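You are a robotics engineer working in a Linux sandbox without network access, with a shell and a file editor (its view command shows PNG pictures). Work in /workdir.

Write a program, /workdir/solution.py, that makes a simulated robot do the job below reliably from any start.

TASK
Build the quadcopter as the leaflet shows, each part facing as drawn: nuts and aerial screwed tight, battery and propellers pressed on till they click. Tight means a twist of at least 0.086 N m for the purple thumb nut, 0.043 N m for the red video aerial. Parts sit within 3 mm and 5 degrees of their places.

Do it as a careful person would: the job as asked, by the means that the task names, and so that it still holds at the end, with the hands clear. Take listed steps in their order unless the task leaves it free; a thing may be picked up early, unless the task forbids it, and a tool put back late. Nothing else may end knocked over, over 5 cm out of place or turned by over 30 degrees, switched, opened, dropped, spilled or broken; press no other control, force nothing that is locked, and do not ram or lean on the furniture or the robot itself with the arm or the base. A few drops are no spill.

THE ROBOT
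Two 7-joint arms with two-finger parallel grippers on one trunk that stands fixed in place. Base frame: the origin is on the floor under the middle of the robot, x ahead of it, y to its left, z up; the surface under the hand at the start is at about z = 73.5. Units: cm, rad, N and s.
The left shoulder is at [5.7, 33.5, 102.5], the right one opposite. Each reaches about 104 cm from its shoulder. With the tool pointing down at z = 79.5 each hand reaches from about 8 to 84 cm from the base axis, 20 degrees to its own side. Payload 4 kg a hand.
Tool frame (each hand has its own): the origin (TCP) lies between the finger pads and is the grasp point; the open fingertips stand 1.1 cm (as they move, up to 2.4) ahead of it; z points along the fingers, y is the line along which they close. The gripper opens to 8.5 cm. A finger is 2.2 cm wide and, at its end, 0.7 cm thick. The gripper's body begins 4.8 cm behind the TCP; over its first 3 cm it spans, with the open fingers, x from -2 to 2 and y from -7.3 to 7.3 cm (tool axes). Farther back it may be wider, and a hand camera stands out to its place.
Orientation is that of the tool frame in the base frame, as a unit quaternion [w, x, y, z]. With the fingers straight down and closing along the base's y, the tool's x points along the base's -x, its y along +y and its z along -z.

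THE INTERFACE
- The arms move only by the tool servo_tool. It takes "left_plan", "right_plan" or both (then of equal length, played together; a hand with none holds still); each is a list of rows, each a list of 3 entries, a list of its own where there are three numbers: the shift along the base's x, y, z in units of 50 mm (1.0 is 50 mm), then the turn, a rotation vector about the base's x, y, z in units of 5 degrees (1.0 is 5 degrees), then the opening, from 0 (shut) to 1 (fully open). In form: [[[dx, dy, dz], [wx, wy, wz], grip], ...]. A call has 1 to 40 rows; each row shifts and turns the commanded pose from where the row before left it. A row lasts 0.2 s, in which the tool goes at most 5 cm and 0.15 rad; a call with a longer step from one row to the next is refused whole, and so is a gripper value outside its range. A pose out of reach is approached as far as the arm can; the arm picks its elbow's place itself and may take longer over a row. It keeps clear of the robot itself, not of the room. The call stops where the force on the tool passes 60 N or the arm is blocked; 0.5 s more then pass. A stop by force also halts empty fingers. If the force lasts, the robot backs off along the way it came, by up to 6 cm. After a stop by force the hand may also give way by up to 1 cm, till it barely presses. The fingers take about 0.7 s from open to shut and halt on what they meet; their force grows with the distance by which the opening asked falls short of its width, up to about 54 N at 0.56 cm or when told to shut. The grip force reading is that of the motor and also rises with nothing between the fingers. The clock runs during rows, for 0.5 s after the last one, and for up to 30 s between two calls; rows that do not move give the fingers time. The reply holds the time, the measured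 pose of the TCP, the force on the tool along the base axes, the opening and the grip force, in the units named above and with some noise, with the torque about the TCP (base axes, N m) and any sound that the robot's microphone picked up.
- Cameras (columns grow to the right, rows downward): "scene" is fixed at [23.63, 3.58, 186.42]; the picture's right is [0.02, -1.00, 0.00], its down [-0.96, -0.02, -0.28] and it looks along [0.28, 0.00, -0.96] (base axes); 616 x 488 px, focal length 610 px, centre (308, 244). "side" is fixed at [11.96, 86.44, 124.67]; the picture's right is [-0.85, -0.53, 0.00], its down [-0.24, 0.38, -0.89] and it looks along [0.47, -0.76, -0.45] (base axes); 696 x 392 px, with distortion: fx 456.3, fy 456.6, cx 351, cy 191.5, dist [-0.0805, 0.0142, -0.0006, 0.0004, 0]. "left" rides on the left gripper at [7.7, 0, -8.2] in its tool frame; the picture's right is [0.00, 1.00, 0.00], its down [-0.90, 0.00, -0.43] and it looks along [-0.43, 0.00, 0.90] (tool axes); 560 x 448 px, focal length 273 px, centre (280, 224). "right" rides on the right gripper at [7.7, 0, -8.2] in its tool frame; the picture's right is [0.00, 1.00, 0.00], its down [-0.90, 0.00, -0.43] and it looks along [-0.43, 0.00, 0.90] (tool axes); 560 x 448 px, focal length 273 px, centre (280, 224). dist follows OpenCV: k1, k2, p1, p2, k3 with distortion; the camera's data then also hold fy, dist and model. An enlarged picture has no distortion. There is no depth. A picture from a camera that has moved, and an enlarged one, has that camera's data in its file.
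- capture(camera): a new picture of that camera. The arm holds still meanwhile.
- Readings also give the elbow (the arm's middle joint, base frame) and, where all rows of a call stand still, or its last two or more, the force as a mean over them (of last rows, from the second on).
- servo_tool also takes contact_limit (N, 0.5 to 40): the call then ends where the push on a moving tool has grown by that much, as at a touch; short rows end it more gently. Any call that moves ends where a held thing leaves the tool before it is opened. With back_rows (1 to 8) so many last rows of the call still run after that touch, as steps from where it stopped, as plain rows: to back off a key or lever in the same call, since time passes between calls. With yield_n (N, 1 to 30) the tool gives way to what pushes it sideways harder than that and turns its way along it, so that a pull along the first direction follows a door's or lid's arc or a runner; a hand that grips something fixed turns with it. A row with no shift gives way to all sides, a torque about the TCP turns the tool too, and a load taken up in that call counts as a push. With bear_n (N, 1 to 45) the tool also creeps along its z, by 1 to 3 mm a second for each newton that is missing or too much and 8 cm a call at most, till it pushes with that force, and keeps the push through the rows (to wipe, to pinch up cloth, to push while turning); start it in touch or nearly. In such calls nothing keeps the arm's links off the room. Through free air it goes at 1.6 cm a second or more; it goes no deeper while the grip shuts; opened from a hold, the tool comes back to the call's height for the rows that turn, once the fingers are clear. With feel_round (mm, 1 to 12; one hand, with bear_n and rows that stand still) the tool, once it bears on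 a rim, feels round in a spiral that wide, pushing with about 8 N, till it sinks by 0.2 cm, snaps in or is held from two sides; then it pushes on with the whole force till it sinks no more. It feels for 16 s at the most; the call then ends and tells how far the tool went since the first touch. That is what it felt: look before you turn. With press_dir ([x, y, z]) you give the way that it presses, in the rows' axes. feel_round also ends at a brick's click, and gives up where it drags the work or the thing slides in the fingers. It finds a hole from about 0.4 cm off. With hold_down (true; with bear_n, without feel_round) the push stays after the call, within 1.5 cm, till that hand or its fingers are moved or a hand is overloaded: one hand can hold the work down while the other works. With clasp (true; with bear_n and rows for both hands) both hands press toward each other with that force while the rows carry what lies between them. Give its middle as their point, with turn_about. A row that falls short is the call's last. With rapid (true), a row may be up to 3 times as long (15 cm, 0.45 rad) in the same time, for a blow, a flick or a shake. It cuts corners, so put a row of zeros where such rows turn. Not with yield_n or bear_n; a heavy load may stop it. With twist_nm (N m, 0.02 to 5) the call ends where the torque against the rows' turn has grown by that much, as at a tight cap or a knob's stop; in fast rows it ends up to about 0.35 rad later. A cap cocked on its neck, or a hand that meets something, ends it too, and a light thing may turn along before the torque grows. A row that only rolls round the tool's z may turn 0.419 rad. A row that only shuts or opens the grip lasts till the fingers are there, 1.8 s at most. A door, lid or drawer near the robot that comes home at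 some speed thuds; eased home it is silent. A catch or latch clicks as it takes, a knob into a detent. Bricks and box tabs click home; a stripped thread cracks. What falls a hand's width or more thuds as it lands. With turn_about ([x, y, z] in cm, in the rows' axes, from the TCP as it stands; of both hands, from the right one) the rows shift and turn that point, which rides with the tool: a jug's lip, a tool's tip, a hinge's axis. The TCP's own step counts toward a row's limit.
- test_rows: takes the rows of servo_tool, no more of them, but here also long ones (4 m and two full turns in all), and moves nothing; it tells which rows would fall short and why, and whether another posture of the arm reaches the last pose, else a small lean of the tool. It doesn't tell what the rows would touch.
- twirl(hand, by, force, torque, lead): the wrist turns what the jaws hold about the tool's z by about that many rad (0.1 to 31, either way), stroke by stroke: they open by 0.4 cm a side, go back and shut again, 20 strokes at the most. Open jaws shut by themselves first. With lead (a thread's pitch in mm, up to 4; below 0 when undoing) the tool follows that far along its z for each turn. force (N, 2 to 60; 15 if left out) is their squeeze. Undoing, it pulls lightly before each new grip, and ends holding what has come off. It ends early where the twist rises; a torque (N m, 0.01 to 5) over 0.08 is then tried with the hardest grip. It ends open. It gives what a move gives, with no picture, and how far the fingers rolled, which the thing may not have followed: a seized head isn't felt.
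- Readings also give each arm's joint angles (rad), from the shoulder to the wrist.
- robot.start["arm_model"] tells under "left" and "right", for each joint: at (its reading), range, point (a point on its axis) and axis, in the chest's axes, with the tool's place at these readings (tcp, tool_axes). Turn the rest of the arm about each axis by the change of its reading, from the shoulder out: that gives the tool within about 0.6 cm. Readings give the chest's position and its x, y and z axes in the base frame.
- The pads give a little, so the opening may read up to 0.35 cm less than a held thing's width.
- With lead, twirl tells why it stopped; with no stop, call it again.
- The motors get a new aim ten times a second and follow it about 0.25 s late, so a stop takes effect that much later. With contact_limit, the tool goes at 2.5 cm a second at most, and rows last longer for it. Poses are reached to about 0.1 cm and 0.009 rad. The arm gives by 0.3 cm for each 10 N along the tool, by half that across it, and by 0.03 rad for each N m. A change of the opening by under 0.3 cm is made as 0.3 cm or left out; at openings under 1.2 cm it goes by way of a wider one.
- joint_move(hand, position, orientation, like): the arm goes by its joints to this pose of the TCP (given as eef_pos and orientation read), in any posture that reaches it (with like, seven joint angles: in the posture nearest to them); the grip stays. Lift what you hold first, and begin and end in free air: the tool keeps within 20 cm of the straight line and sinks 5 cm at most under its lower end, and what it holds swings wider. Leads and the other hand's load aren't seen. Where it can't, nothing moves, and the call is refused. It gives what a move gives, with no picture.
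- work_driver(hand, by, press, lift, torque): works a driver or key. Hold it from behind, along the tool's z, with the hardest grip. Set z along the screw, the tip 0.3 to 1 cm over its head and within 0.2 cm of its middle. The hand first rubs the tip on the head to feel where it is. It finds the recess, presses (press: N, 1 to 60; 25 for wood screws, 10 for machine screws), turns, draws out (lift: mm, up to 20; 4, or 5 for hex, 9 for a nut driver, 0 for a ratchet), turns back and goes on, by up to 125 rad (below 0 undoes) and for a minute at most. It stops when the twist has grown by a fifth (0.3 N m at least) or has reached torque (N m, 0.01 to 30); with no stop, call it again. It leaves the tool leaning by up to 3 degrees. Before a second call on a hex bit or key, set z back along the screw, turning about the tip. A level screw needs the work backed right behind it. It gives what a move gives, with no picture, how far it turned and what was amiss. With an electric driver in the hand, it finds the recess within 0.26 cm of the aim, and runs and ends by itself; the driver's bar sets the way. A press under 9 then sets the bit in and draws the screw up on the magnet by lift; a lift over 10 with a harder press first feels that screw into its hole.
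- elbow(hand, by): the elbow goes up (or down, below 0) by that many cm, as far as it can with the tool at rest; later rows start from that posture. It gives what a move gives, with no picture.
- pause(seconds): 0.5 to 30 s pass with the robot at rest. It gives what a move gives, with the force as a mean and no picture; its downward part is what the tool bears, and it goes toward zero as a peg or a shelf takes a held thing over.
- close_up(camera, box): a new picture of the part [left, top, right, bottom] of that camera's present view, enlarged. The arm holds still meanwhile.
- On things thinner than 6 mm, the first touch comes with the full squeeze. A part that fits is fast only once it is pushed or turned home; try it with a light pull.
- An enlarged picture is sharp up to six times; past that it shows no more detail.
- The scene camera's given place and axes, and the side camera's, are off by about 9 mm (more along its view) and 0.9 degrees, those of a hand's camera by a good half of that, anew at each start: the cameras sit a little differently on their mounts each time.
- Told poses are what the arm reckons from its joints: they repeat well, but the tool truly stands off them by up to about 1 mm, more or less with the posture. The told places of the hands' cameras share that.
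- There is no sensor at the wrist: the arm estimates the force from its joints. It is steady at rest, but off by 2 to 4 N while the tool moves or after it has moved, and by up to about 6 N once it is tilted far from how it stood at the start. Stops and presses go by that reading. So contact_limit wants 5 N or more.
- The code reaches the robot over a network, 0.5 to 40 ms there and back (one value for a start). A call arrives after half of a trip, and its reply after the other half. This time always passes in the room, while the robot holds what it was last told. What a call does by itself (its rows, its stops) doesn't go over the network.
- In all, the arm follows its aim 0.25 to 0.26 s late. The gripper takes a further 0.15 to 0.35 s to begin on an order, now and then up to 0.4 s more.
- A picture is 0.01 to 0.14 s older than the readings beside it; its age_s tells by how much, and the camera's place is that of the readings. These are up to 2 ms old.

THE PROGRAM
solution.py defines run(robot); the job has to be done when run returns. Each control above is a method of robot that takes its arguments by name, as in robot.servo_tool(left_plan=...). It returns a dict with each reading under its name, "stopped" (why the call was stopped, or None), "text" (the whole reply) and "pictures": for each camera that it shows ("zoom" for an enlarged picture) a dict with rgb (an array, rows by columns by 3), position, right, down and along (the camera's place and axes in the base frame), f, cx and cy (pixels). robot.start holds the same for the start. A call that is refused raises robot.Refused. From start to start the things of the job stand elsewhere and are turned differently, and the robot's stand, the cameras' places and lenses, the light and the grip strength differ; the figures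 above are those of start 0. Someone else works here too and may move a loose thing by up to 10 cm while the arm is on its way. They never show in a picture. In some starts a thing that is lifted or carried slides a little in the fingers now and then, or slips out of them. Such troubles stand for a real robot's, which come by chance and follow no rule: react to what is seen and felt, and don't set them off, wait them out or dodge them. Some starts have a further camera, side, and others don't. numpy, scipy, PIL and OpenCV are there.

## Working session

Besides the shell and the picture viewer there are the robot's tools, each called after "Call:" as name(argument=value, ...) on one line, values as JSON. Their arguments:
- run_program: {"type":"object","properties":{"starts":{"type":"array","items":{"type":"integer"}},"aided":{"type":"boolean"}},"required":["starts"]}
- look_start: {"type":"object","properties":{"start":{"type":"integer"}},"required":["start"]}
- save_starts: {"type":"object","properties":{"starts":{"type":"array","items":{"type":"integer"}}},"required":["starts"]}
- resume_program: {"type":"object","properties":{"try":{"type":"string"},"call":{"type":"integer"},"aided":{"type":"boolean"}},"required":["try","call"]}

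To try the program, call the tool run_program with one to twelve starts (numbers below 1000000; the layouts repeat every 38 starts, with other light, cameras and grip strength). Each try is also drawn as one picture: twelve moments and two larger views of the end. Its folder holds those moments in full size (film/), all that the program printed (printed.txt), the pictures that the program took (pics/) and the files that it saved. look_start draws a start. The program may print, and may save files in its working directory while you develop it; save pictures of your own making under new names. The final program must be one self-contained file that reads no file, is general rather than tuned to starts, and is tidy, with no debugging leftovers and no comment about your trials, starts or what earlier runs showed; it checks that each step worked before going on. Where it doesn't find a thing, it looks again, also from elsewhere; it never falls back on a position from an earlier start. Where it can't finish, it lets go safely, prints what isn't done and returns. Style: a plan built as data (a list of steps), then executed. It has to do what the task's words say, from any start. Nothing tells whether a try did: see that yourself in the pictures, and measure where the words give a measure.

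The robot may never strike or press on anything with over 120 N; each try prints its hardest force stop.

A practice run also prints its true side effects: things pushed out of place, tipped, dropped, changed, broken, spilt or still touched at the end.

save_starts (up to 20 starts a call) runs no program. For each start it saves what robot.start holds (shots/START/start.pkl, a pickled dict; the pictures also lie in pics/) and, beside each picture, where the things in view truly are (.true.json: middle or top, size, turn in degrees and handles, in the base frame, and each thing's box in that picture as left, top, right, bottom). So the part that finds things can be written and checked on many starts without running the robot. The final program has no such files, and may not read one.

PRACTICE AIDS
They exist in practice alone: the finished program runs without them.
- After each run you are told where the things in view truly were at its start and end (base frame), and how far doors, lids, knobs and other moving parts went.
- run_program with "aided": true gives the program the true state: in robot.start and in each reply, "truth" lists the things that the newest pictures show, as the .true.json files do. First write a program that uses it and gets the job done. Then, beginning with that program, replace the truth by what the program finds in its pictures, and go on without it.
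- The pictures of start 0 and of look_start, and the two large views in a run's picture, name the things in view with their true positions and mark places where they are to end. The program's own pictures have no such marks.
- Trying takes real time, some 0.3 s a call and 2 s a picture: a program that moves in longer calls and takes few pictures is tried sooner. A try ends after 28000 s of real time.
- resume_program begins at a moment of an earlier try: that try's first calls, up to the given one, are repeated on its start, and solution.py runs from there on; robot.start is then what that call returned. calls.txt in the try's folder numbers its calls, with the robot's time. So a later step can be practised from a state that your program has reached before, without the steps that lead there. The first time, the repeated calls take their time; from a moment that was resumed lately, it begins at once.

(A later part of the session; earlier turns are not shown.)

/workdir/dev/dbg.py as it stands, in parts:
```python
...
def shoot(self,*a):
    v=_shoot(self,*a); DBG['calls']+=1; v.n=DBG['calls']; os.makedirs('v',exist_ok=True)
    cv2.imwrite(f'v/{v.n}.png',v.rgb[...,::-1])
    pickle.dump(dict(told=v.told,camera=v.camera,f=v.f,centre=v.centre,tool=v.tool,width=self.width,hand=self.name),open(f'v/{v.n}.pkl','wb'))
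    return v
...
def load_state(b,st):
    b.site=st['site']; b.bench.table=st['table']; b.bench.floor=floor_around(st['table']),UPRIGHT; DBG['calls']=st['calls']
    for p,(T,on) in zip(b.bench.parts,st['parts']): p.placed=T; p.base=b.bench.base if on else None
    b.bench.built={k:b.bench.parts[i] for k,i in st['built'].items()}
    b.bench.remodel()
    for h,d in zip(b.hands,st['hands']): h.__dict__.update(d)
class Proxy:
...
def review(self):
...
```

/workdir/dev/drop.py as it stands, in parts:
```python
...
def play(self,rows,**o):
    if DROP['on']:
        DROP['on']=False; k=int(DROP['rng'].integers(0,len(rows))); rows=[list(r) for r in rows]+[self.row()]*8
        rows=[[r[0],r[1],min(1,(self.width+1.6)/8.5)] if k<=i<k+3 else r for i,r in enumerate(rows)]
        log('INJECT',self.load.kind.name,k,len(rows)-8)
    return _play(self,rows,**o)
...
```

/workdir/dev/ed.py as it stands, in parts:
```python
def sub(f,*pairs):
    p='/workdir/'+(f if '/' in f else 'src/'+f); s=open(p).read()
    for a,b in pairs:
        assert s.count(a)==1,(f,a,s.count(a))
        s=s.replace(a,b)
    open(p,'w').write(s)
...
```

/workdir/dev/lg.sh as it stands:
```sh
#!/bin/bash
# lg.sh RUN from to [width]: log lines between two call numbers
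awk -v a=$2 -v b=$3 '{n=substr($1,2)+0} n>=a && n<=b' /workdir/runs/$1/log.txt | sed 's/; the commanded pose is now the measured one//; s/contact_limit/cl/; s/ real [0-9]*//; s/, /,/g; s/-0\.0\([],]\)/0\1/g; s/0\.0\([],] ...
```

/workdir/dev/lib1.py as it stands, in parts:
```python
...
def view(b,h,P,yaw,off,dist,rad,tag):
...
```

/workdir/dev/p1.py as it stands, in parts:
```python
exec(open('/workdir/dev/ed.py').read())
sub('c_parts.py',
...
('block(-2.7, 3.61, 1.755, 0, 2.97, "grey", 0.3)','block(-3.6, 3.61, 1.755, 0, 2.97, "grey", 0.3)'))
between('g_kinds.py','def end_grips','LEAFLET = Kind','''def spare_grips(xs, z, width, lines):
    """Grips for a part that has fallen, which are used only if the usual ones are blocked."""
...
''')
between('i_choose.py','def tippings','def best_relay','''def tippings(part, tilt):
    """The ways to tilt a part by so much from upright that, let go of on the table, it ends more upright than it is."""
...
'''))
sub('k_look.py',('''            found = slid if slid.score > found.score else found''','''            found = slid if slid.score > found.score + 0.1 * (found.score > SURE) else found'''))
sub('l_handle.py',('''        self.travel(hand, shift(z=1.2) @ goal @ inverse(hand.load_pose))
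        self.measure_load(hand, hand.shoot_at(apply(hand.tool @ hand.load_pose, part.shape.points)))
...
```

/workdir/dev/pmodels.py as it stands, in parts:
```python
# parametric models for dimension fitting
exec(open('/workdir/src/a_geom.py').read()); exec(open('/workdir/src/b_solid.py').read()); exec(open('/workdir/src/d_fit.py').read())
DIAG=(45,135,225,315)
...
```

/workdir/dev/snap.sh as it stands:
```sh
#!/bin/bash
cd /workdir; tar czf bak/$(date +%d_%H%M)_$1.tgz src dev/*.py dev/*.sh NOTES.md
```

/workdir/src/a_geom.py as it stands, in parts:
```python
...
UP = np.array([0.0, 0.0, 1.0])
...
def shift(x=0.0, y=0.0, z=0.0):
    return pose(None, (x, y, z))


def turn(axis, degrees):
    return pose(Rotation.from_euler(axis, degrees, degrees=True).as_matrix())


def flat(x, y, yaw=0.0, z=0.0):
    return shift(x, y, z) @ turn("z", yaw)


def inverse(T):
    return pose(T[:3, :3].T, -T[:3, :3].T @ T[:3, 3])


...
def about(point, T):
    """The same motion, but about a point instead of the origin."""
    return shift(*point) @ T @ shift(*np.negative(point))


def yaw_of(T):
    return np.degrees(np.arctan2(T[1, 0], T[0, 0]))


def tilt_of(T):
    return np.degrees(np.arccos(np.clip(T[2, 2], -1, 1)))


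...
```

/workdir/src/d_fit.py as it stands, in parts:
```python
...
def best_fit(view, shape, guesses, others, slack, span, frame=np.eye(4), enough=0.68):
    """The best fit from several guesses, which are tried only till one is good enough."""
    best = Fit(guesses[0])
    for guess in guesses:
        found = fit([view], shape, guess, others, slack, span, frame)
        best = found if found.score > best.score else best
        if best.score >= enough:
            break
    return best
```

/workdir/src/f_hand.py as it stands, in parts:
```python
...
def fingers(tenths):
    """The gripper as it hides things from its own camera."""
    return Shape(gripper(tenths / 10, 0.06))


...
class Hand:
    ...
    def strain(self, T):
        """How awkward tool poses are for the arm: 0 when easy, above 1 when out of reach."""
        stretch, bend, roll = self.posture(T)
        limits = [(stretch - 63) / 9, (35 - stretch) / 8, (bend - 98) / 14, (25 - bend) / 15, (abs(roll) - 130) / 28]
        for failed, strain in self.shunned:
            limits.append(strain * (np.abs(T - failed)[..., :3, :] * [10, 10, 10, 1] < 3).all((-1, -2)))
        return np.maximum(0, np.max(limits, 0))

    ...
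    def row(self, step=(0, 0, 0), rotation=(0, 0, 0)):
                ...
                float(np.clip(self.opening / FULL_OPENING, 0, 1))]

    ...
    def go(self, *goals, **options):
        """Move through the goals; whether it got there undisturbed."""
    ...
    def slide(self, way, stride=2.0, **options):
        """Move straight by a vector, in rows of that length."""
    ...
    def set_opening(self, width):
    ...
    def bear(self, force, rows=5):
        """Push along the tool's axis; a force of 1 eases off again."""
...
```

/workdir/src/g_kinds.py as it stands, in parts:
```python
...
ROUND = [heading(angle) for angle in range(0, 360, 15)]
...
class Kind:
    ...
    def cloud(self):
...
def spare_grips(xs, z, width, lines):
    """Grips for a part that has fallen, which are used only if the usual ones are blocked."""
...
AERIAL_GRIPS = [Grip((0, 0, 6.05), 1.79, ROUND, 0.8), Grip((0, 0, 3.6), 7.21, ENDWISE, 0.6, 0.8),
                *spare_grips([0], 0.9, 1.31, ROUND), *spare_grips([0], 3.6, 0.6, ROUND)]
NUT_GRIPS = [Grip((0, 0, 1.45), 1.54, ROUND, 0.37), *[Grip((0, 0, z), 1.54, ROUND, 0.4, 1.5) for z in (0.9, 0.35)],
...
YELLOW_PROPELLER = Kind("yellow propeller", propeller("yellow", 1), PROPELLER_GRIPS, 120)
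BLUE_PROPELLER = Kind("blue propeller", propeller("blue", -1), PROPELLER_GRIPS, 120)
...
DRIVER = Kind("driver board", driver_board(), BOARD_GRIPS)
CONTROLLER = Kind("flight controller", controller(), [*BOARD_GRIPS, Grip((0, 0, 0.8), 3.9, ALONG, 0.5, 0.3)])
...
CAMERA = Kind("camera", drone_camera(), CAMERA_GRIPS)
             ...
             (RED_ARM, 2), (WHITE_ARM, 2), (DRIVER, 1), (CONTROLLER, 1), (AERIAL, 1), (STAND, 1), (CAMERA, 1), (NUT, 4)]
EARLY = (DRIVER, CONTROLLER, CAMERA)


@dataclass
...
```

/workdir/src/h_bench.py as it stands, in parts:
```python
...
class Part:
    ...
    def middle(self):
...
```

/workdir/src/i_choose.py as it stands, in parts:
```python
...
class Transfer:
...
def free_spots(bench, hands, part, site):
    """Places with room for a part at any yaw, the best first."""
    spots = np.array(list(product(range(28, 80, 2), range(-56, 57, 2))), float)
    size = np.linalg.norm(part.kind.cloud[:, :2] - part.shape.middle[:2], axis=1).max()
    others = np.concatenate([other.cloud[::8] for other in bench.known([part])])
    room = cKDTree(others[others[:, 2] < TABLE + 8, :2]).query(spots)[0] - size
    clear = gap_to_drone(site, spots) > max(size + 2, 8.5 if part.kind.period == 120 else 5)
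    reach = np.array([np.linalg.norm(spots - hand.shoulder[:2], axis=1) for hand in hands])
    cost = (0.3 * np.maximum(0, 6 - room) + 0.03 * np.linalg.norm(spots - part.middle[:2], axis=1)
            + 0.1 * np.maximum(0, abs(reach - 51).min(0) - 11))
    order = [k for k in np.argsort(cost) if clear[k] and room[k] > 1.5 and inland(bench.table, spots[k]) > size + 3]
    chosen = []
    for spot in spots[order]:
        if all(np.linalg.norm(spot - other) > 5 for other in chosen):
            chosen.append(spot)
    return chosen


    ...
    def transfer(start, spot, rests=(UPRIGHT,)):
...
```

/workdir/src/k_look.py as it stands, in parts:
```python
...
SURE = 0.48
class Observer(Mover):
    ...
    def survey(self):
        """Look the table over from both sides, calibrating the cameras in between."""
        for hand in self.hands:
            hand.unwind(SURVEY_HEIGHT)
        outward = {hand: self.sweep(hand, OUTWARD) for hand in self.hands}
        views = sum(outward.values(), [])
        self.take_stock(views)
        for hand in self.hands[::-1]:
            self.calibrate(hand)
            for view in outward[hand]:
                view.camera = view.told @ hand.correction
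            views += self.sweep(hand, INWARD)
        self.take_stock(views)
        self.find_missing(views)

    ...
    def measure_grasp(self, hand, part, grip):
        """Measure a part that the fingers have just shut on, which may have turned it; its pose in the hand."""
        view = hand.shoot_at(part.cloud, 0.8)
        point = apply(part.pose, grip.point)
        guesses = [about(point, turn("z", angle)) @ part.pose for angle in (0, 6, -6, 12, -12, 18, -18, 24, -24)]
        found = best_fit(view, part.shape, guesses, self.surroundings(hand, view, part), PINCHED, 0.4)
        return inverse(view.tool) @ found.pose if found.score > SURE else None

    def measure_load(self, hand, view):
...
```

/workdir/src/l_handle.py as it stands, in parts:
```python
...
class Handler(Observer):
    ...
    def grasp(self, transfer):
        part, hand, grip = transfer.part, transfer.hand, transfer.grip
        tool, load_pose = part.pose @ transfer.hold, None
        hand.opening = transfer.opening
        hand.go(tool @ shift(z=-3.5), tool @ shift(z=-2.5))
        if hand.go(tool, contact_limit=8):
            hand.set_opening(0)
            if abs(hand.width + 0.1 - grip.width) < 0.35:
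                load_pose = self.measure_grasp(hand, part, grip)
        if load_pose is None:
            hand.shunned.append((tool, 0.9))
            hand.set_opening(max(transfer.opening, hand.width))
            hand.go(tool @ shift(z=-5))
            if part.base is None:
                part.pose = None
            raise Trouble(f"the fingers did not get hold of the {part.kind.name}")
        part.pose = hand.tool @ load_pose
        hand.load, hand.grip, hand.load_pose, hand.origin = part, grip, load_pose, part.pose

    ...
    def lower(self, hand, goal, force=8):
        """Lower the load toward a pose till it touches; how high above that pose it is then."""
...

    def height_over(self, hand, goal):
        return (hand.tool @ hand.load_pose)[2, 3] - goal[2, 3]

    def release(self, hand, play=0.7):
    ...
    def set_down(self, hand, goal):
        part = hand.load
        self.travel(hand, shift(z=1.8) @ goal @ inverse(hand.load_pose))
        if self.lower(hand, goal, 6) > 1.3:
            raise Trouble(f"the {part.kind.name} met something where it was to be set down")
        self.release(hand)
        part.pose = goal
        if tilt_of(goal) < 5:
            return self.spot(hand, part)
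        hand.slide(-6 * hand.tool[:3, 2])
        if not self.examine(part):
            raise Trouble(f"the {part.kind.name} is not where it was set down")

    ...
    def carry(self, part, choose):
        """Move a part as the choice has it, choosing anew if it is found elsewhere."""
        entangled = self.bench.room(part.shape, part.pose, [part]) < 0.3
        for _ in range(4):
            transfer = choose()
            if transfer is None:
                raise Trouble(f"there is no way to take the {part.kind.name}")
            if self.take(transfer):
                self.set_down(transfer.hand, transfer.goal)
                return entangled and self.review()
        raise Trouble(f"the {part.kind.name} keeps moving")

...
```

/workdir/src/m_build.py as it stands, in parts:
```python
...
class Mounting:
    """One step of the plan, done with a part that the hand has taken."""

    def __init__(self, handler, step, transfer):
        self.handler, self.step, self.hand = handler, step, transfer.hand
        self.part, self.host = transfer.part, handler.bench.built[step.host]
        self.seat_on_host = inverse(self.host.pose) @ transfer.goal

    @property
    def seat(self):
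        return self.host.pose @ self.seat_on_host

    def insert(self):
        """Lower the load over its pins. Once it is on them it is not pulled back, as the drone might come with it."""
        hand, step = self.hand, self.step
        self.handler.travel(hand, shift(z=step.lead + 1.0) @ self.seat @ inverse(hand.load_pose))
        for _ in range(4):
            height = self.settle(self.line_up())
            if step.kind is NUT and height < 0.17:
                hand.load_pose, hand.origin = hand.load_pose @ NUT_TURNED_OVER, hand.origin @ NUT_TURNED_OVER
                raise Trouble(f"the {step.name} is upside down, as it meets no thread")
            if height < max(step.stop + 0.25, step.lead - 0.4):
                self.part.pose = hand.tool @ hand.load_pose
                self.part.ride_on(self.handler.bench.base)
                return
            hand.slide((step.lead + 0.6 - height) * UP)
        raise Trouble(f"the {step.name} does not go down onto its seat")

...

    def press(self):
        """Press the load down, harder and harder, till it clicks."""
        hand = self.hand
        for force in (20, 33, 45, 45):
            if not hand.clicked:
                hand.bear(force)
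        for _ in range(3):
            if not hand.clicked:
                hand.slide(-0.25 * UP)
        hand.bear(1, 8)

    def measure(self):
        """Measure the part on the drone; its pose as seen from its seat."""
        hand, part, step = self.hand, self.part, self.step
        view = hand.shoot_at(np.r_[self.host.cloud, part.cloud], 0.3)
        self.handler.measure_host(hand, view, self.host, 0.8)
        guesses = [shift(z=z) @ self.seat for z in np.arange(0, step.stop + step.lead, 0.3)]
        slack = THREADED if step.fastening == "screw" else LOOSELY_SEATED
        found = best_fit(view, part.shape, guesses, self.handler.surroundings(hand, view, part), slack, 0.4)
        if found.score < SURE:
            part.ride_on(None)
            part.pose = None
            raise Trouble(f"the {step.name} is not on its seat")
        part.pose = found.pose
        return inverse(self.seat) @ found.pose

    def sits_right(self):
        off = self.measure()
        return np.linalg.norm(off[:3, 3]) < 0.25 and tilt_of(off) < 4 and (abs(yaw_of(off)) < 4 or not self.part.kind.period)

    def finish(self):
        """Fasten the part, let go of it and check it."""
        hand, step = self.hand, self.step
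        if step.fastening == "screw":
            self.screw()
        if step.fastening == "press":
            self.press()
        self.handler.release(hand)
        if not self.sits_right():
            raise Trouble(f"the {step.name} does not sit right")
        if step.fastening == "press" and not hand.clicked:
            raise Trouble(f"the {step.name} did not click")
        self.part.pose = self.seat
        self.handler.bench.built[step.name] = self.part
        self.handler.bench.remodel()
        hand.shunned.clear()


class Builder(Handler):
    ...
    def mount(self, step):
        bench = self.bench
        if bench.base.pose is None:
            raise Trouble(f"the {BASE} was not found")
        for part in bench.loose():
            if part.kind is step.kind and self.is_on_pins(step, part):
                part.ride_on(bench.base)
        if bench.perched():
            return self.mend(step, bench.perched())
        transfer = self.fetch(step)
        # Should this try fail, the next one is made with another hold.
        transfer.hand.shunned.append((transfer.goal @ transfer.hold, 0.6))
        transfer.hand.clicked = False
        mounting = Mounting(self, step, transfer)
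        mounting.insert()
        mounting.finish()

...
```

```bash
cd /workdir && dev/snap.sh ctx7a >/dev/null 2>&1; python - <<'E'
exec(open('/workdir/dev/ed.py').read())
sub('i_choose',
 ('''    """Places with room for a part at any yaw, the best first."""''','''    """Places with room for a part, however it lies, the best first."""'''),
 ('''    size = np.linalg.norm(part.kind.cloud[:, :2] - part.shape.middle[:2], axis=1).max()
''','''    size = part.shape.radius
'''))
sub('g_kinds',("*spare_grips([0], 3.6, 0.6, ROUND)]","*spare_grips([0], 3.6, 0.85, ROUND)]"))
sub('d_fit',("best = found if found.score > best.score else best","best = found if found.score >= best.score else best"))
sub('k_look',
 ('''        """Measure a part that the fingers have just shut on, which may have turned it; its pose in the hand."""
''','''        """Measure a part that the fingers have just shut on, which may have turned it; its pose in the hand.

        If other things hide it, it is taken to be where it was just seen.
        """
'''),
 ('''        return inverse(view.tool) @ found.pose if found.score > SURE else None
''','''        if found.seen < 40:
            return inverse(view.tool) @ part.pose
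        return inverse(view.tool) @ found.pose if found.score > SURE else None
'''))
sub('l_handle',
 ("hand.shunned.append((tool, 0.9))","hand.shunned.append((tool, max(0.9, 2 * hand.strain(tool))))"),
 ('''    def height_over(self, hand, goal):''','''    def touch_down(self, hand, goal):
        """Lower the load onto the table, once more if it stops early, as the force reading may mislead."""
        height = self.lower(hand, goal, 6)
        return self.lower(hand, goal, 6) if height > 0.3 else height

    def height_over(self, hand, goal):'''),
 ("if self.lower(hand, goal, 6) > 1.3:","if self.touch_down(hand, goal) > 1.3:"),
 ('''            self.lower(hand, goal, 6)
            self.release(hand, 1.4)''','''            self.touch_down(hand, goal)
            self.release(hand, 1.4)'''),
 ('''                return entangled and self.review()
''','''                if entangled:
                    self.review()
                return
'''))
sub('m_build',
 ('''    def insert(self):''','''    @property
    def clicked(self):
        return any(hand.clicked for hand in self.handler.hands)

    def insert(self):'''),
 ('''            if not hand.clicked:
                hand.bear(force)''','''            if not self.clicked:
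                hand.bear(force)'''),
 ('''            if not hand.clicked:
                hand.slide(-0.25 * UP)''','''            if not self.clicked:
                hand.slide(-0.25 * UP)'''),
 ('''        guesses = [shift(z=z) @ self.seat for z in np.arange(0, step.stop + step.lead, 0.3)]
''','''        spins = (0, 8, -8, 16, -16, 24, -24) if part.kind.period == 120 else (0,)
        guesses = [self.seat @ flat(0, 0, spin, z) for spin in spins for z in np.arange(0, step.stop + step.lead, 0.3)]
'''),
 ('''        off = self.measure()
        return np.linalg.norm(off[:3, 3]) < 0.25 and tilt_of(off) < 4 and (abs(yaw_of(off)) < 4 or not self.part.kind.period)
''','''        """Whether the part is on its seat. Round parts and propellers may be turned any way."""
        off = self.measure()
        faces_right = abs(yaw_of(off)) < 4 or self.part.kind.period < 360
        if not faces_right or np.linalg.norm(off[:3, 3]) > 0.25 or tilt_of(off) > 4:
            return False
        self.part.pose = self.seat @ turn("z", yaw_of(off) * (self.part.kind.period < 360))
        return True
'''),
 ('''        if step.fastening == "press" and not hand.clicked:''','''        if step.fastening == "press" and not self.clicked:'''),
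 ('''        self.part.pose = self.seat
        self.handler.bench.built''','''        self.handler.bench.built'''),
 ('''        transfer.hand.clicked = False
''','''        for hand in self.hands:
            hand.clicked = False
'''))
E
cat dev/ed.py; cat src/a_geom.py | sed -n 1,82p; cat dev/dbg.py
```

```text
def sub(f,*pairs):
    p='/workdir/'+(f if '/' in f else 'src/'+f); s=open(p).read()
    for a,b in pairs:
        assert s.count(a)==1,(f,a,s.count(a))
        s=s.replace(a,b)
    open(p,'w').write(s)
def between(f,a,b,new):
    p='/workdir/'+(f if '/' in f else 'src/'+f); s=open(p).read()
    i=s.index(a); j=s.index(b,i) if b else len(s)
    open(p,'w').write(s[:i]+new+s[j:])
from contextlib import suppress
from dataclasses import dataclass, replace
from functools import cached_property, lru_cache, partial
from itertools import islice, product

import cv2
import numpy as np
from scipy import ndimage
from scipy.optimize import least_squares
from scipy.spatial import cKDTree
from scipy.spatial.transform import Rotation

# ----------------------------------------------------------------------------
# Geometry. Lengths are in cm, angles in degrees, poses are 4 x 4 matrices.
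# ----------------------------------------------------------------------------

UP = np.array([0.0, 0.0, 1.0])


def pose(rotation=None, place=(0, 0, 0)):
    result = np.eye(4)
    if rotation is not None:
        result[:3, :3] = rotation
    result[:3, 3] = place
    return result


def shift(x=0.0, y=0.0, z=0.0):
    return pose(None, (x, y, z))


def turn(axis, degrees):
    return pose(Rotation.from_euler(axis, degrees, degrees=True).as_matrix())


def flat(x, y, yaw=0.0, z=0.0):
    return shift(x, y, z) @ turn("z", yaw)


def inverse(T):
    return pose(T[:3, :3].T, -T[:3, :3].T @ T[:3, 3])


def apply(T, points):
    return np.asarray(points, float) @ T[:3, :3].T + T[:3, 3]


def from_step(step):
    """The pose for a shift and a rotation vector (rad), six numbers."""
    return pose(Rotation.from_rotvec(step[3:]).as_matrix(), step[:3])


def to_step(T):
    return np.r_[T[:3, 3], Rotation.from_matrix(T[:3, :3]).as_rotvec()]


def about(point, T):
    """The same motion, but about a point instead of the origin."""
    return shift(*point) @ T @ shift(*np.negative(point))


def yaw_of(T):
    return np.degrees(np.arctan2(T[1, 0], T[0, 0]))


def tilt_of(T):
    return np.degrees(np.arccos(np.clip(T[2, 2], -1, 1)))


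def wrap(degrees, period=360.0):
    return (degrees + period / 2) % period - period / 2


def unit(v):
    v = np.asarray(v, float)
    return v / np.maximum(np.linalg.norm(v, axis=-1, keepdims=True), 1e-12)


def heading(degrees):
    return np.array([np.cos(np.radians(degrees)), np.sin(np.radians(degrees)), 0.0])


# ---- development hooks (never in the final file)
import pickle, time, os, traceback
DBG=dict(n=0,calls=0,fits=[],t0=time.time())
def _r(a,n=2): return np.round(np.asarray(a,float),n).tolist()
LOG=open('log.txt','w',buffering=1)
def log(*a): print(f"[{DBG['calls']}]",*a,file=LOG)
_fit=fit
def fit(views,shape,guess,others,slack,span,frame=np.eye(4)):
    r=_fit(views,shape,guess,others,slack,span,frame)
    import sys
    fr=sys._getframe(1)
    while fr.f_code.co_name in ('best_fit','<listcomp>'): fr=fr.f_back
    who=fr.f_code.co_name
    if who!='trial':
        name=next((k.name for k,_ in INVENTORY if k.shape is shape),'drone')
        d=inverse(guess)@r.pose; v=views[0]
        log(f"  fit#{v.n} {who} {name} score {r.score:.2f} n{r.seen} d{_r(r.pose[:3,3]-guess[:3,3])} rot{_r(np.degrees(to_step(r.pose@inverse(guess))[3:]),1)}")
        with open('fits.pkl','ab') as f: pickle.dump(dict(n=v.n,who=who,name=name,guess=guess,pose=r.pose,slack=slack,span=span,
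            shape=name if name!='drone' else [(s.rings,s.paint) for s in shape.solids],
            others=[(next((k.name for k,_ in INVENTORY if k.shape is sh),None) or [(s.rings,s.paint) for s in sh.solids],T) for sh,T in others]),f)
    return r
_shoot=Hand.shoot
def shoot(self,*a):
    v=_shoot(self,*a); DBG['calls']+=1; v.n=DBG['calls']; os.makedirs('v',exist_ok=True)
    cv2.imwrite(f'v/{v.n}.png',v.rgb[...,::-1])
    pickle.dump(dict(told=v.told,camera=v.camera,f=v.f,centre=v.centre,tool=v.tool,width=self.width,hand=self.name),open(f'v/{v.n}.pkl','wb'))
    return v
Hand.shoot=shoot
_send=Hand.send
def send(self,control,**k):
    r=_send(self,control,**k); DBG['calls']+=1
    rows=k.get(self.name+'_plan'); opts={a:b for a,b in k.items() if not a.endswith('_plan')}
    extra=[l for l in r['text'].split('\n') if not l.startswith(('left_','right_','time','chest','left joints','right joints'))]
    if not hasattr(self,'cmd') or r['stopped'] or not rows or set(opts)-{'contact_limit'}: self.cmd=np.array(self.reading('eef_pos'),float)
    else: self.cmd=self.cmd+5*np.sum([x[0] for x in rows],0)
    log(f"{self.name[0]} {control if not rows else len(rows)} {opts or ''} t{r['time']:.0f} p{_r(self.tool[:3,3])} e{_r(self.reading('eef_pos')-self.cmd)} w{self.width} F{self.reading('contact_force')}{' T'+str(self.reading('wrist_torque')[2]) if 'bear_n' in k else ''}".replace(', ',','),*extra)
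    return r
Hand.send=send
def _trace(cls,name):
    f=getattr(cls,name)
    def g(self,*a,**k):
        log('>',name,*[x.name if hasattr(x,'name') else x.kind.name+str(_r(x.middle,1) if x.pose is not None else None) if isinstance(x,Part) else f"{x.part.kind.name}{_r(x.part.middle,1)} {x.hand.name} lean{lean_of(x.part.pose@x.hold):.0f}/{lean_of(x.goal@x.hold):.0f} open{x.opening:.1f} cost{x.cost:.2f}" if isinstance(x,Transfer) else _r(x) if isinstance(x,float) else '' for x in a],f"real {time.time()-DBG['t0']:.0f}")
        r=f(self,*a,**k)
        if isinstance(r,(bool,float,np.floating,np.bool_)): log('<',name,round(float(r),3))
        if name=='measure': log('< seated',self.step.name,_r(r[:3,3]),'tilt',_r(tilt_of(r),1),'yaw',_r(yaw_of(r),1))
        if name in ('survey','review'): log('WORLD',*[f"{p.kind.name}{_r([*p.middle[:2],yaw_of(p.pose)],1) if p.pose is not None else None}" for p in self.bench.parts if p.base is None])
        return r
    setattr(cls,name,g)
for n in ('survey','review','calibrate','take','set_down','let_go','move_aside','prepare_site','lower','mount','mend','examine','rake'):
    if hasattr(Builder,n): _trace(Builder,n)
for n in ('line_up','settle','screw','tighten','press','measure'): _trace(Mounting,n)
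_trace(Hand,'calibrate')
def save_state(b,tag):
    st=dict(calls=DBG['calls'],site=b.site,table=b.bench.table,parts=[(p.placed,p.base is not None) for p in b.bench.parts],built={k:b.bench.parts.index(p) for k,p in b.bench.built.items()},
        hands=[dict(correction=h.correction,bias=h.bias,parked=h.parked,opening=h.opening) for h in b.hands])
    st['start']={k:b.hands[0].robot.start[k] for k in ('arm_model','pictures','chest position')}
    pickle.dump(st,open(f'state_{DBG["calls"]}.pkl','wb')); log('STATE',tag)
def load_state(b,st):
    b.site=st['site']; b.bench.table=st['table']; b.bench.floor=floor_around(st['table']),UPRIGHT; DBG['calls']=st['calls']
    for p,(T,on) in zip(b.bench.parts,st['parts']): p.placed=T; p.base=b.bench.base if on else None
    b.bench.built={k:b.bench.parts[i] for k,i in st['built'].items()}
    b.bench.remodel()
    for h,d in zip(b.hands,st['hands']): h.__dict__.update(d)
class Proxy:
    def __init__(s,robot,extra): s.r=robot; s.start={**robot.start,**extra}
    def __getattr__(s,k): return getattr(s.r,k)
def resumed(robot,path):
    st=pickle.load(open(path,'rb')); st['calls']+=1
    b=Builder(Proxy(robot,{**robot.pause(seconds=0.5),**st['start']})); load_state(b,st); return b
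def report(t):
    log('TROUBLE',t)
    if not isinstance(t,Trouble): log(traceback.format_exc()); print('BUG',DBG['calls'],repr(t)[:80])
    elif not QUIET: print(DBG['calls'],str(t)[:50])
QUIET=True
def _saving(name):
    f=getattr(Builder,name)
    def g(self,*a):
        r=f(self,*a); save_state(self,name+' '+(a[0].name if a else '')); return r
    setattr(Builder,name,g)
for n in ('survey','prepare_site','mount','review'): _saving(n)
_review=Builder.review
def review(self):
    robot=self.hands[0].robot
    if 'truth' in robot.start:
        self.stand_clear()
        r=robot.capture(camera='scene'); DBG['calls']+=1
        os.makedirs('v',exist_ok=True); cv2.imwrite(f"v/scene{DBG['calls']}.png",r['pictures']['scene']['rgb'][...,::-1])
        old=DBG.get('truth',robot.start['truth']); DBG['truth']=r['truth']
        for t in r['truth']:
            if not any(o['name']==t['name'] and np.linalg.norm(np.subtract(o['centre'],t['centre']))<0.3 for o in old) and (t['tilt']>3 or t['foot_top_z'][0]<73.7 or np.linalg.norm(np.subtract(t['centre'][:2],self.bench.base.pose[:2,3]))>14):
                log('TRUTH',t['name'],t['centre'],'yaw',t['yaw'],'tilt',t['tilt'],'foot',t['foot_top_z'][0])
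    return _review(self)
Builder.review=reviewTraceback (most recent call last):
  File "<stdin>", line 2, in <module>
  File "<string>", line 2, in sub
FileNotFoundError: [Errno 2] No such file or directory: '/workdir/src/i_choose'
```

```bash
cd /workdir && python - <<'E'
exec(open('/workdir/dev/ed.py').read())
sub('i_choose.py',
 ('''    """Places with room for a part at any yaw, the best first."""''','''    """Places with room for a part, however it lies, the best first."""'''),
 ('''    size = np.linalg.norm(part.kind.cloud[:, :2] - part.shape.middle[:2], axis=1).max()
''','''    size = part.shape.radius
'''))
sub('g_kinds.py',("*spare_grips([0], 3.6, 0.6, ROUND)]","*spare_grips([0], 3.6, 0.85, ROUND)]"))
sub('d_fit.py',("best = found if found.score > best.score else best","best = found if found.score >= best.score else best"))
sub('k_look.py',
 ('''        """Measure a part that the fingers have just shut on, which may have turned it; its pose in the hand."""
''','''        """Measure a part that the fingers have just shut on, which may have turned it; its pose in the hand.

        If other things hide it, it is taken to be where it was just seen.
        """
'''),
 ('''        return inverse(view.tool) @ found.pose if found.score > SURE else None
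''','''        if found.seen < 40:
            return inverse(view.tool) @ part.pose
        return inverse(view.tool) @ found.pose if found.score > SURE else None
'''))
sub('l_handle.py',
 ("hand.shunned.append((tool, 0.9))","hand.shunned.append((tool, max(0.9, 2 * hand.strain(tool))))"),
 ('''    def height_over(self, hand, goal):''','''    def touch_down(self, hand, goal):
        """Lower the load onto the table, once more if it stops early, as the force reading may mislead."""
        height = self.lower(hand, goal, 6)
        return self.lower(hand, goal, 6) if height > 0.3 else height

    def height_over(self, hand, goal):'''),
 ("if self.lower(hand, goal, 6) > 1.3:","if self.touch_down(hand, goal) > 1.3:"),
 ('''            self.lower(hand, goal, 6)
            self.release(hand, 1.4)''','''            self.touch_down(hand, goal)
            self.release(hand, 1.4)'''),
 ('''                return entangled and self.review()
''','''                if entangled:
                    self.review()
                return
'''))
sub('m_build.py',
 ('''    def insert(self):''','''    @property
    def clicked(self):
        return any(hand.clicked for hand in self.handler.hands)

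    def insert(self):'''),
 ('''            if not hand.clicked:
                hand.bear(force)''','''            if not self.clicked:
                hand.bear(force)'''),
 ('''            if not hand.clicked:
                hand.slide(-0.25 * UP)''','''            if not self.clicked:
                hand.slide(-0.25 * UP)'''),
 ('''        guesses = [shift(z=z) @ self.seat for z in np.arange(0, step.stop + step.lead, 0.3)]
''','''        spins = (0, 8, -8, 16, -16, 24, -24) if part.kind.period == 120 else (0,)
        guesses = [self.seat @ flat(0, 0, spin, z) for spin in spins for z in np.arange(0, step.stop + step.lead, 0.3)]
'''),
 ('''        off = self.measure()
        return np.linalg.norm(off[:3, 3]) < 0.25 and tilt_of(off) < 4 and (abs(yaw_of(off)) < 4 or not self.part.kind.period)
''','''        """Whether the part is on its seat. Round parts and propellers may be turned any way."""
        off = self.measure()
        return np.linalg.norm(off[:3, 3]) < 0.25 and tilt_of(off) < 4 and (abs(yaw_of(off)) < 4 or self.part.kind.period < 360)
'''),
 ('''        if step.fastening == "press" and not hand.clicked:''','''        if step.fastening == "press" and not self.clicked:'''),
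 ('''        self.part.pose = self.seat
        self.handler.bench.built''','''        if step.kind.period != 120:
            self.part.pose = self.seat
        self.handler.bench.built'''),
 ('''        transfer.hand.clicked = False
''','''        for hand in self.hands:
            hand.clicked = False
'''))
E
grep -h "measure_grasp" runs/035_*/log.txt | awk '{for(i=1;i<=NF;i++) if($i=="score") print $(i+2), $4,$5}' | sed 's/^n//' | sort -n | awk '$1>0' | head -8
cat > dev/x2.py <<'E'
QUIET=False
def run(robot):
    st=pickle.load(open('/workdir/runs/035_start65/state_624.pkl','rb')); st['calls']=637
    b=Builder(Proxy(robot,{**robot.pause(seconds=0.5),**st['start']})); load_state(b,st)
    hand=b.hands[1]; hand.opening=0
    def pic(): hand.shoot((0.5,0.55),0.75)
    pic()
    hand.slide(-2.2*UP,0.2,contact_limit=8); pic()
    hand.bear(20); pic()
    hand.bear(33); pic()
    hand.bear(45); pic()
    hand.bear(15); pic()
    for _ in range(4):
        hand.play([hand.row(rotation=-np.radians(3)*UP)],bear_n=15)
    pic()
    hand.bear(1,8); hand.set_opening(2.1); hand.slide(4.5*UP); pic()
E
dev/build.sh dev/dbg.py dev/x2.py; sed -n 636,642p runs/035_start65/calls.txt | cut -c1-200
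```

```text
182 thumb nut
243 aerial score
281 camera score
284 aerial score
288 aerial score
290 aerial score
294 aerial score
299 aerial score
636 1841.2 s servo_tool
637 1841.2 s close_up
638 1842.1 s servo_tool
639 1844.4 s servo_tool
640 1845.9 s servo_tool
641 1847.4 s servo_tool
642 1849.5 s servo_tool
```

Call:
resume_program(try="035_start65", call=637)

```text
start 65: the program ran to its end; ended at 1858 s after 21 calls; force stops 0; side effects: none; picture: runs/036_start65/film.png
truly, at the start (base frame, cm): drone bottom plate middle [58.7, 7.3, 76.2], turned 150.0 degrees; blue motor driver board middle [45.5, 15.5, 74.1], turned 8.0 degrees; purple flight controller middle [59.8, -10.0, 74.1], turned 169.0 degrees; small drone camera middle [33.6, -0.9, 74.8], turned -37.0 degrees; drone top plate middle [49.3, 42.6, 74.1], turned -78.0 degrees; red motor arm middle [33.7, 26.6, 76.0], turned -97.0 degrees; red motor arm middle [42.2, 1.7, 76.0], turned 79.0 degrees; white motor arm middle [50.4, 25.4, 76.0], turned -100.0 degrees; white motor arm middle [78.7, 29.7, 76.0], turned -9.0 degrees; purple thumb nut middle [33.2, 46.6, 74.4], turned -132.0 degrees; purple thumb nut middle [63.4, 21.6, 74.4], turned 160.0 degrees; purple thumb nut middle [36.9, 6.2, 74.4], turned -58.0 degrees; purple thumb nut middle [29.6, 18.3, 74.4], turned -136.0 degrees; red video aerial middle [54.0, 49.7, 74.3], turned 77.0 degrees; grey flight battery middle [63.9, -23.9, 75.0], turned -79.0 degrees; yellow propeller middle [36.8, -15.8, 74.6], turned -179.0 degrees
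truly, at the end (base frame, cm): drone bottom plate middle [46.1, -13.7, 76.2], turned 93.0 degrees; blue motor driver board middle [45.1, -13.7, 75.0], turned 93.0 degrees; purple flight controller middle [46.0, -13.7, 76.0], turned 93.0 degrees; small drone camera middle [53.0, -13.3, 75.7], turned 93.0 degrees; drone top plate middle [46.1, -13.7, 78.0], turned 93.0 degrees; red motor arm middle [52.7, -19.7, 76.0], turned -40.0 degrees; red motor arm middle [51.9, -7.0, 76.0], turned 50.0 degrees; white motor arm middle [39.3, -7.7, 76.0], turned 138.0 degrees; white motor arm middle [40.0, -20.5, 76.0], turned -130.0 degrees; purple thumb nut middle [42.7, -17.3, 78.6], turned -175.0 degrees; purple thumb nut middle [42.4, -10.5, 78.6], turned 112.0 degrees; purple thumb nut middle [49.2, -10.2, 78.6], turned -103.0 degrees; purple thumb nut middle [49.5, -16.9, 78.6], turned -177.0 degrees; red video aerial middle [39.6, -14.1, 81.5], turned -80.0 degrees; grey flight battery middle [45.9, -13.7, 79.3], turned 93.0 degrees; yellow propeller middle [53.9, -22.4, 78.8], turned -161.0 degrees
```

```bash
cd /workdir && dev/lg.sh 036_start65 0 9999 150; ls runs/036_start65/v; python dev/show.py 036_start65 $(ls runs/036_start65/v/*.png | sed 's/.*\///; s/.png/r/' | sort -n | sed -n '1p;2p;3p;4p;7p;8p')
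```

```text
[639] r 11 {'cl': 8} t1845 p[36.67,-5.38,80.97] e[0,0,0] w1.4 F[-1.1,0.8,1.1] stopped in row 9 (right hand): the force on the tool changed by as much 
[641] r 5 {'bear_n': 20} t1846 p[36.66,-5.3,80.99] e[0,0,0] w1.4 F[-3.0,-1.7,19.7] T0.06
[643] r 5 {'bear_n': 33} t1848 p[36.65,-5.32,80.93] e[0,0,0] w1.4 F[-5.1,-3.9,32.9] T0.01 heard: snap
[645] r 5 {'bear_n': 45} t1849 p[36.66,-5.28,80.88] e[0,0,0] w1.4 F[-7.6,-6.4,45.8] T-0.03
[647] r 5 {'bear_n': 15} t1851 p[36.67,-5.28,80.89] e[0,0,0] w1.4 F[-2.2,-0.8,15.2] T-0.06
[649] r 1 {'bear_n': 15} t1852 p[36.69,-5.29,80.89] e[0,0,0] w1.4 F[-1.9,-0.7,15.4] T0.22
[650] r 1 {'bear_n': 15} t1852 p[36.66,-5.28,80.87] e[0,0,0] w1.36 F[-2.0,-2.3,15.2] T0.18
[651] r 1 {'bear_n': 15} t1853 p[36.7,-5.24,80.87] e[0,0,0] w1.36 F[-2.7,-0.6,15.0] T0.24
[652] r 1 {'bear_n': 15} t1854 p[36.77,-5.18,80.88] e[0,0,0] w1.36 F[-0.8,-1.0,14.3] T0.33
[654] r 8 {'bear_n': 1} t1856 p[36.72,-5.29,80.91] e[0,0,0] w1.36 F[2.5,0.2,1.5] T0.31
[655] r 1  t1857 p[36.58,-5.37,80.83] e[-0.14,-0.08,-0.08] w2.11 F[-1.2,-1.9,2.4]
[656] r 3  t1858 p[36.62,-5.37,85.36] e[-0.1,-0.08,-0.05] w2.11 F[-0.2,1.1,-1.4]
638.pkl
638.png
640.pkl
640.png
642.pkl
642.png
644.pkl
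644.png
646.pkl
646.png
648.pkl
648.png
653.pkl
653.png
657.pkl
657.png
```

View /workdir/dev/m.png

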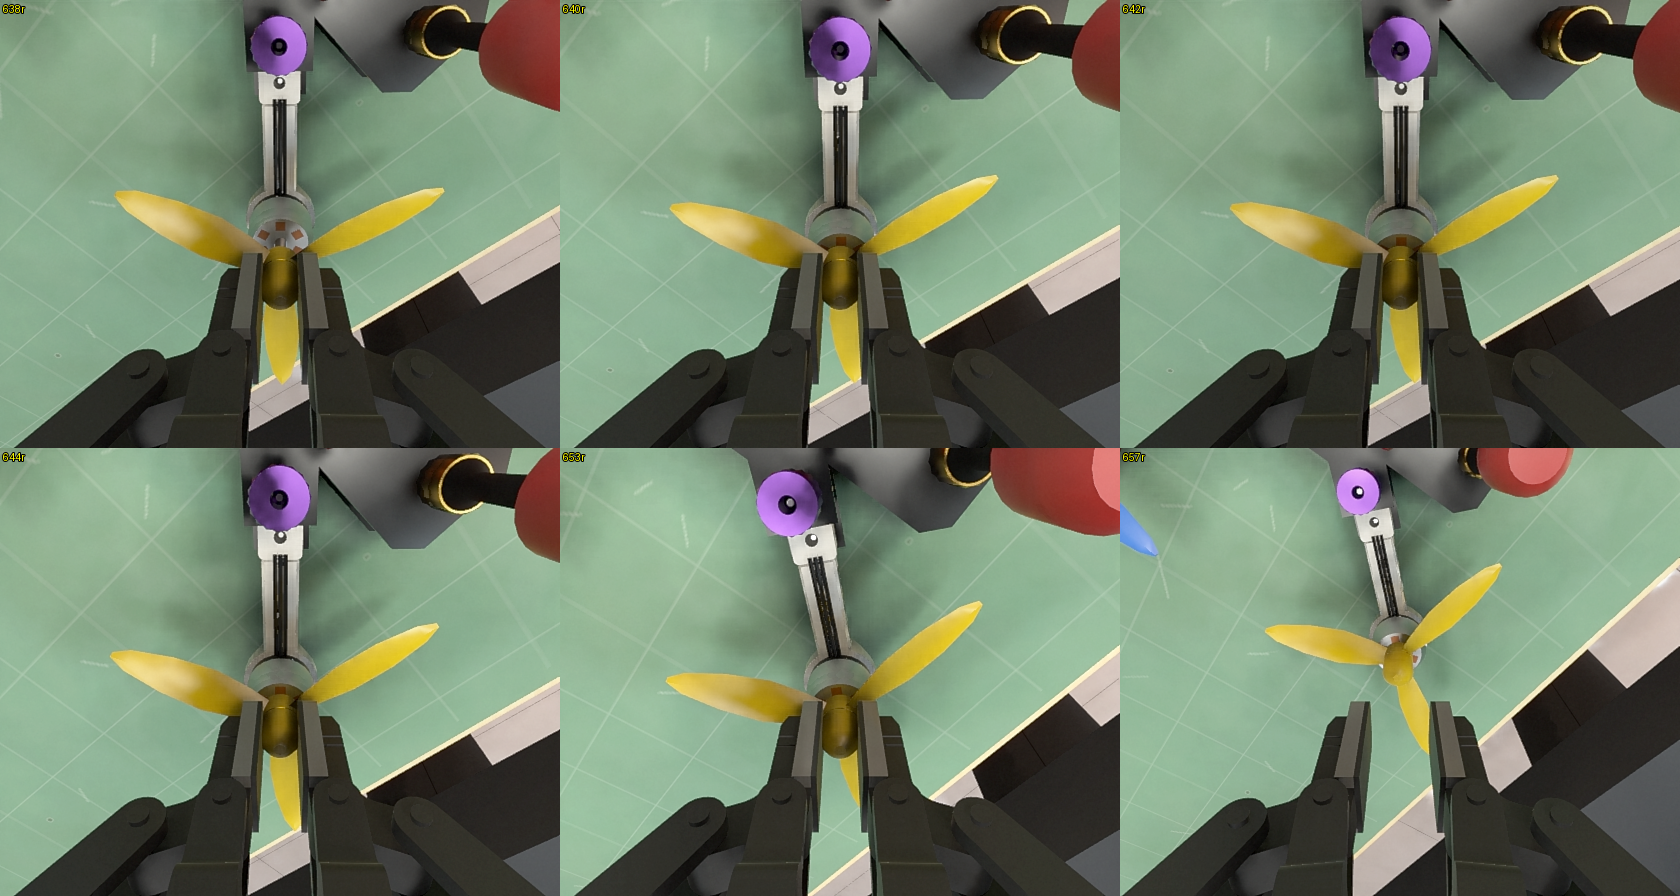

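```bash
cd /workdir && python - <<'E'
exec(open('/workdir/dev/ed.py').read())
sub('m_build.py',
 ('''    def press(self):
        """Press the load down, harder and harder, till it clicks."""
        hand = self.hand
''','''    def square_up(self):
        """Turn the load back on its shaft if it has turned in the fingers."""
        hand = self.hand
        for _ in range(2):
            self.part.pose = hand.tool @ hand.load_pose
            load_pose = self.handler.measure_grasp(hand, self.part, hand.grip)
            hand.load_pose = hand.load_pose if load_pose is None else load_pose
            error = yaw_of(inverse(self.seat) @ hand.tool @ hand.load_pose)
            if abs(error) < 2:
                return
            hand.go(about(self.seat[:3, 3], turn("z", -error)) @ hand.tool)

    def press(self):
        """Press the load down, harder and harder, till it clicks."""
        hand = self.hand
        if self.step.kind in PROPELLERS and not self.clicked:
            self.square_up()
'''),
 ("if part.kind.period == 120 else (0,)","if part.kind in PROPELLERS else (0,)"),
 ("if step.kind.period != 120:","if step.kind not in PROPELLERS:"))
sub('g_kinds.py',("EARLY = (DRIVER, CONTROLLER, CAMERA)\n","EARLY = (DRIVER, CONTROLLER, CAMERA)\nPROPELLERS = (YELLOW_PROPELLER, BLUE_PROPELLER)\n"))
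E
sed -i 's/part\.kind\.period == 120/part.kind in PROPELLERS/g' src/*.py; grep -n "120\b" src/[h-z]*.py; grep -n "PROPELLERS" src/*.py | cut -c1-170; cat dev/drop.py dev/quick.py
```

```text
src/g_kinds.py:99:PROPELLERS = (YELLOW_PROPELLER, BLUE_PROPELLER)
src/i_choose.py:117:    wide_berth = 8.0 if part.kind in PROPELLERS else 4.0
src/i_choose.py:147:            delivers = takes[:, None] & (reaches_motors if part.kind in PROPELLERS else reaches_body)
src/i_choose.py:159:    clear = gap_to_drone(site, spots) > max(size + 2, 8.5 if part.kind in PROPELLERS else 5)
src/k_look.py:114:            return hand.strain(tour(part)).max() + (room < 3) + 0.3 * (part.shape.radius < 4) + 0.2 * (part.kind in PROPELLERS)
src/m_build.py:111:        if self.step.kind in PROPELLERS and not self.clicked:
src/m_build.py:126:        spins = (0, 8, -8, 16, -16, 24, -24) if part.kind in PROPELLERS else (0,)
src/m_build.py:154:        if step.kind not in PROPELLERS:
# ---- development: let loads fall at random moments of a crossing
_cross=Mover.cross; DROP=dict(p=0.22,rng=None,on=False)
def cross(self,hand,goal):
    if DROP['rng'] is None: DROP['rng']=np.random.default_rng(int(1000*abs(sum(hand.robot.start['left_joint angles'])))+DROP.get('seed',0))
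    DROP['on']=bool(hand.load) and DROP['rng'].random()<DROP['p']
    try: return _cross(self,hand,goal)
    finally: DROP['on']=False
Mover.cross=cross
_play=Hand.play
def play(self,rows,**o):
    if DROP['on']:
        DROP['on']=False; k=int(DROP['rng'].integers(0,len(rows))); rows=[list(r) for r in rows]+[self.row()]*8
        rows=[[r[0],r[1],min(1,(self.width+1.6)/8.5)] if k<=i<k+3 else r for i,r in enumerate(rows)]
        log('INJECT',self.load.kind.name,k,len(rows)-8)
    return _play(self,rows,**o)
Hand.play=play
def _screw(self):
    hand=self.hand; hand.load=None
    hand.send("twirl",hand=hand.name,by=2,force=15,torque=SNUG,lead=PITCH); hand.opening=max(hand.width,hand.grip.width+0.7)
    self.seat_on_host=self.seat_on_host@shift(z=self.step.stop-0.03)
Mounting.screw=_screw
```

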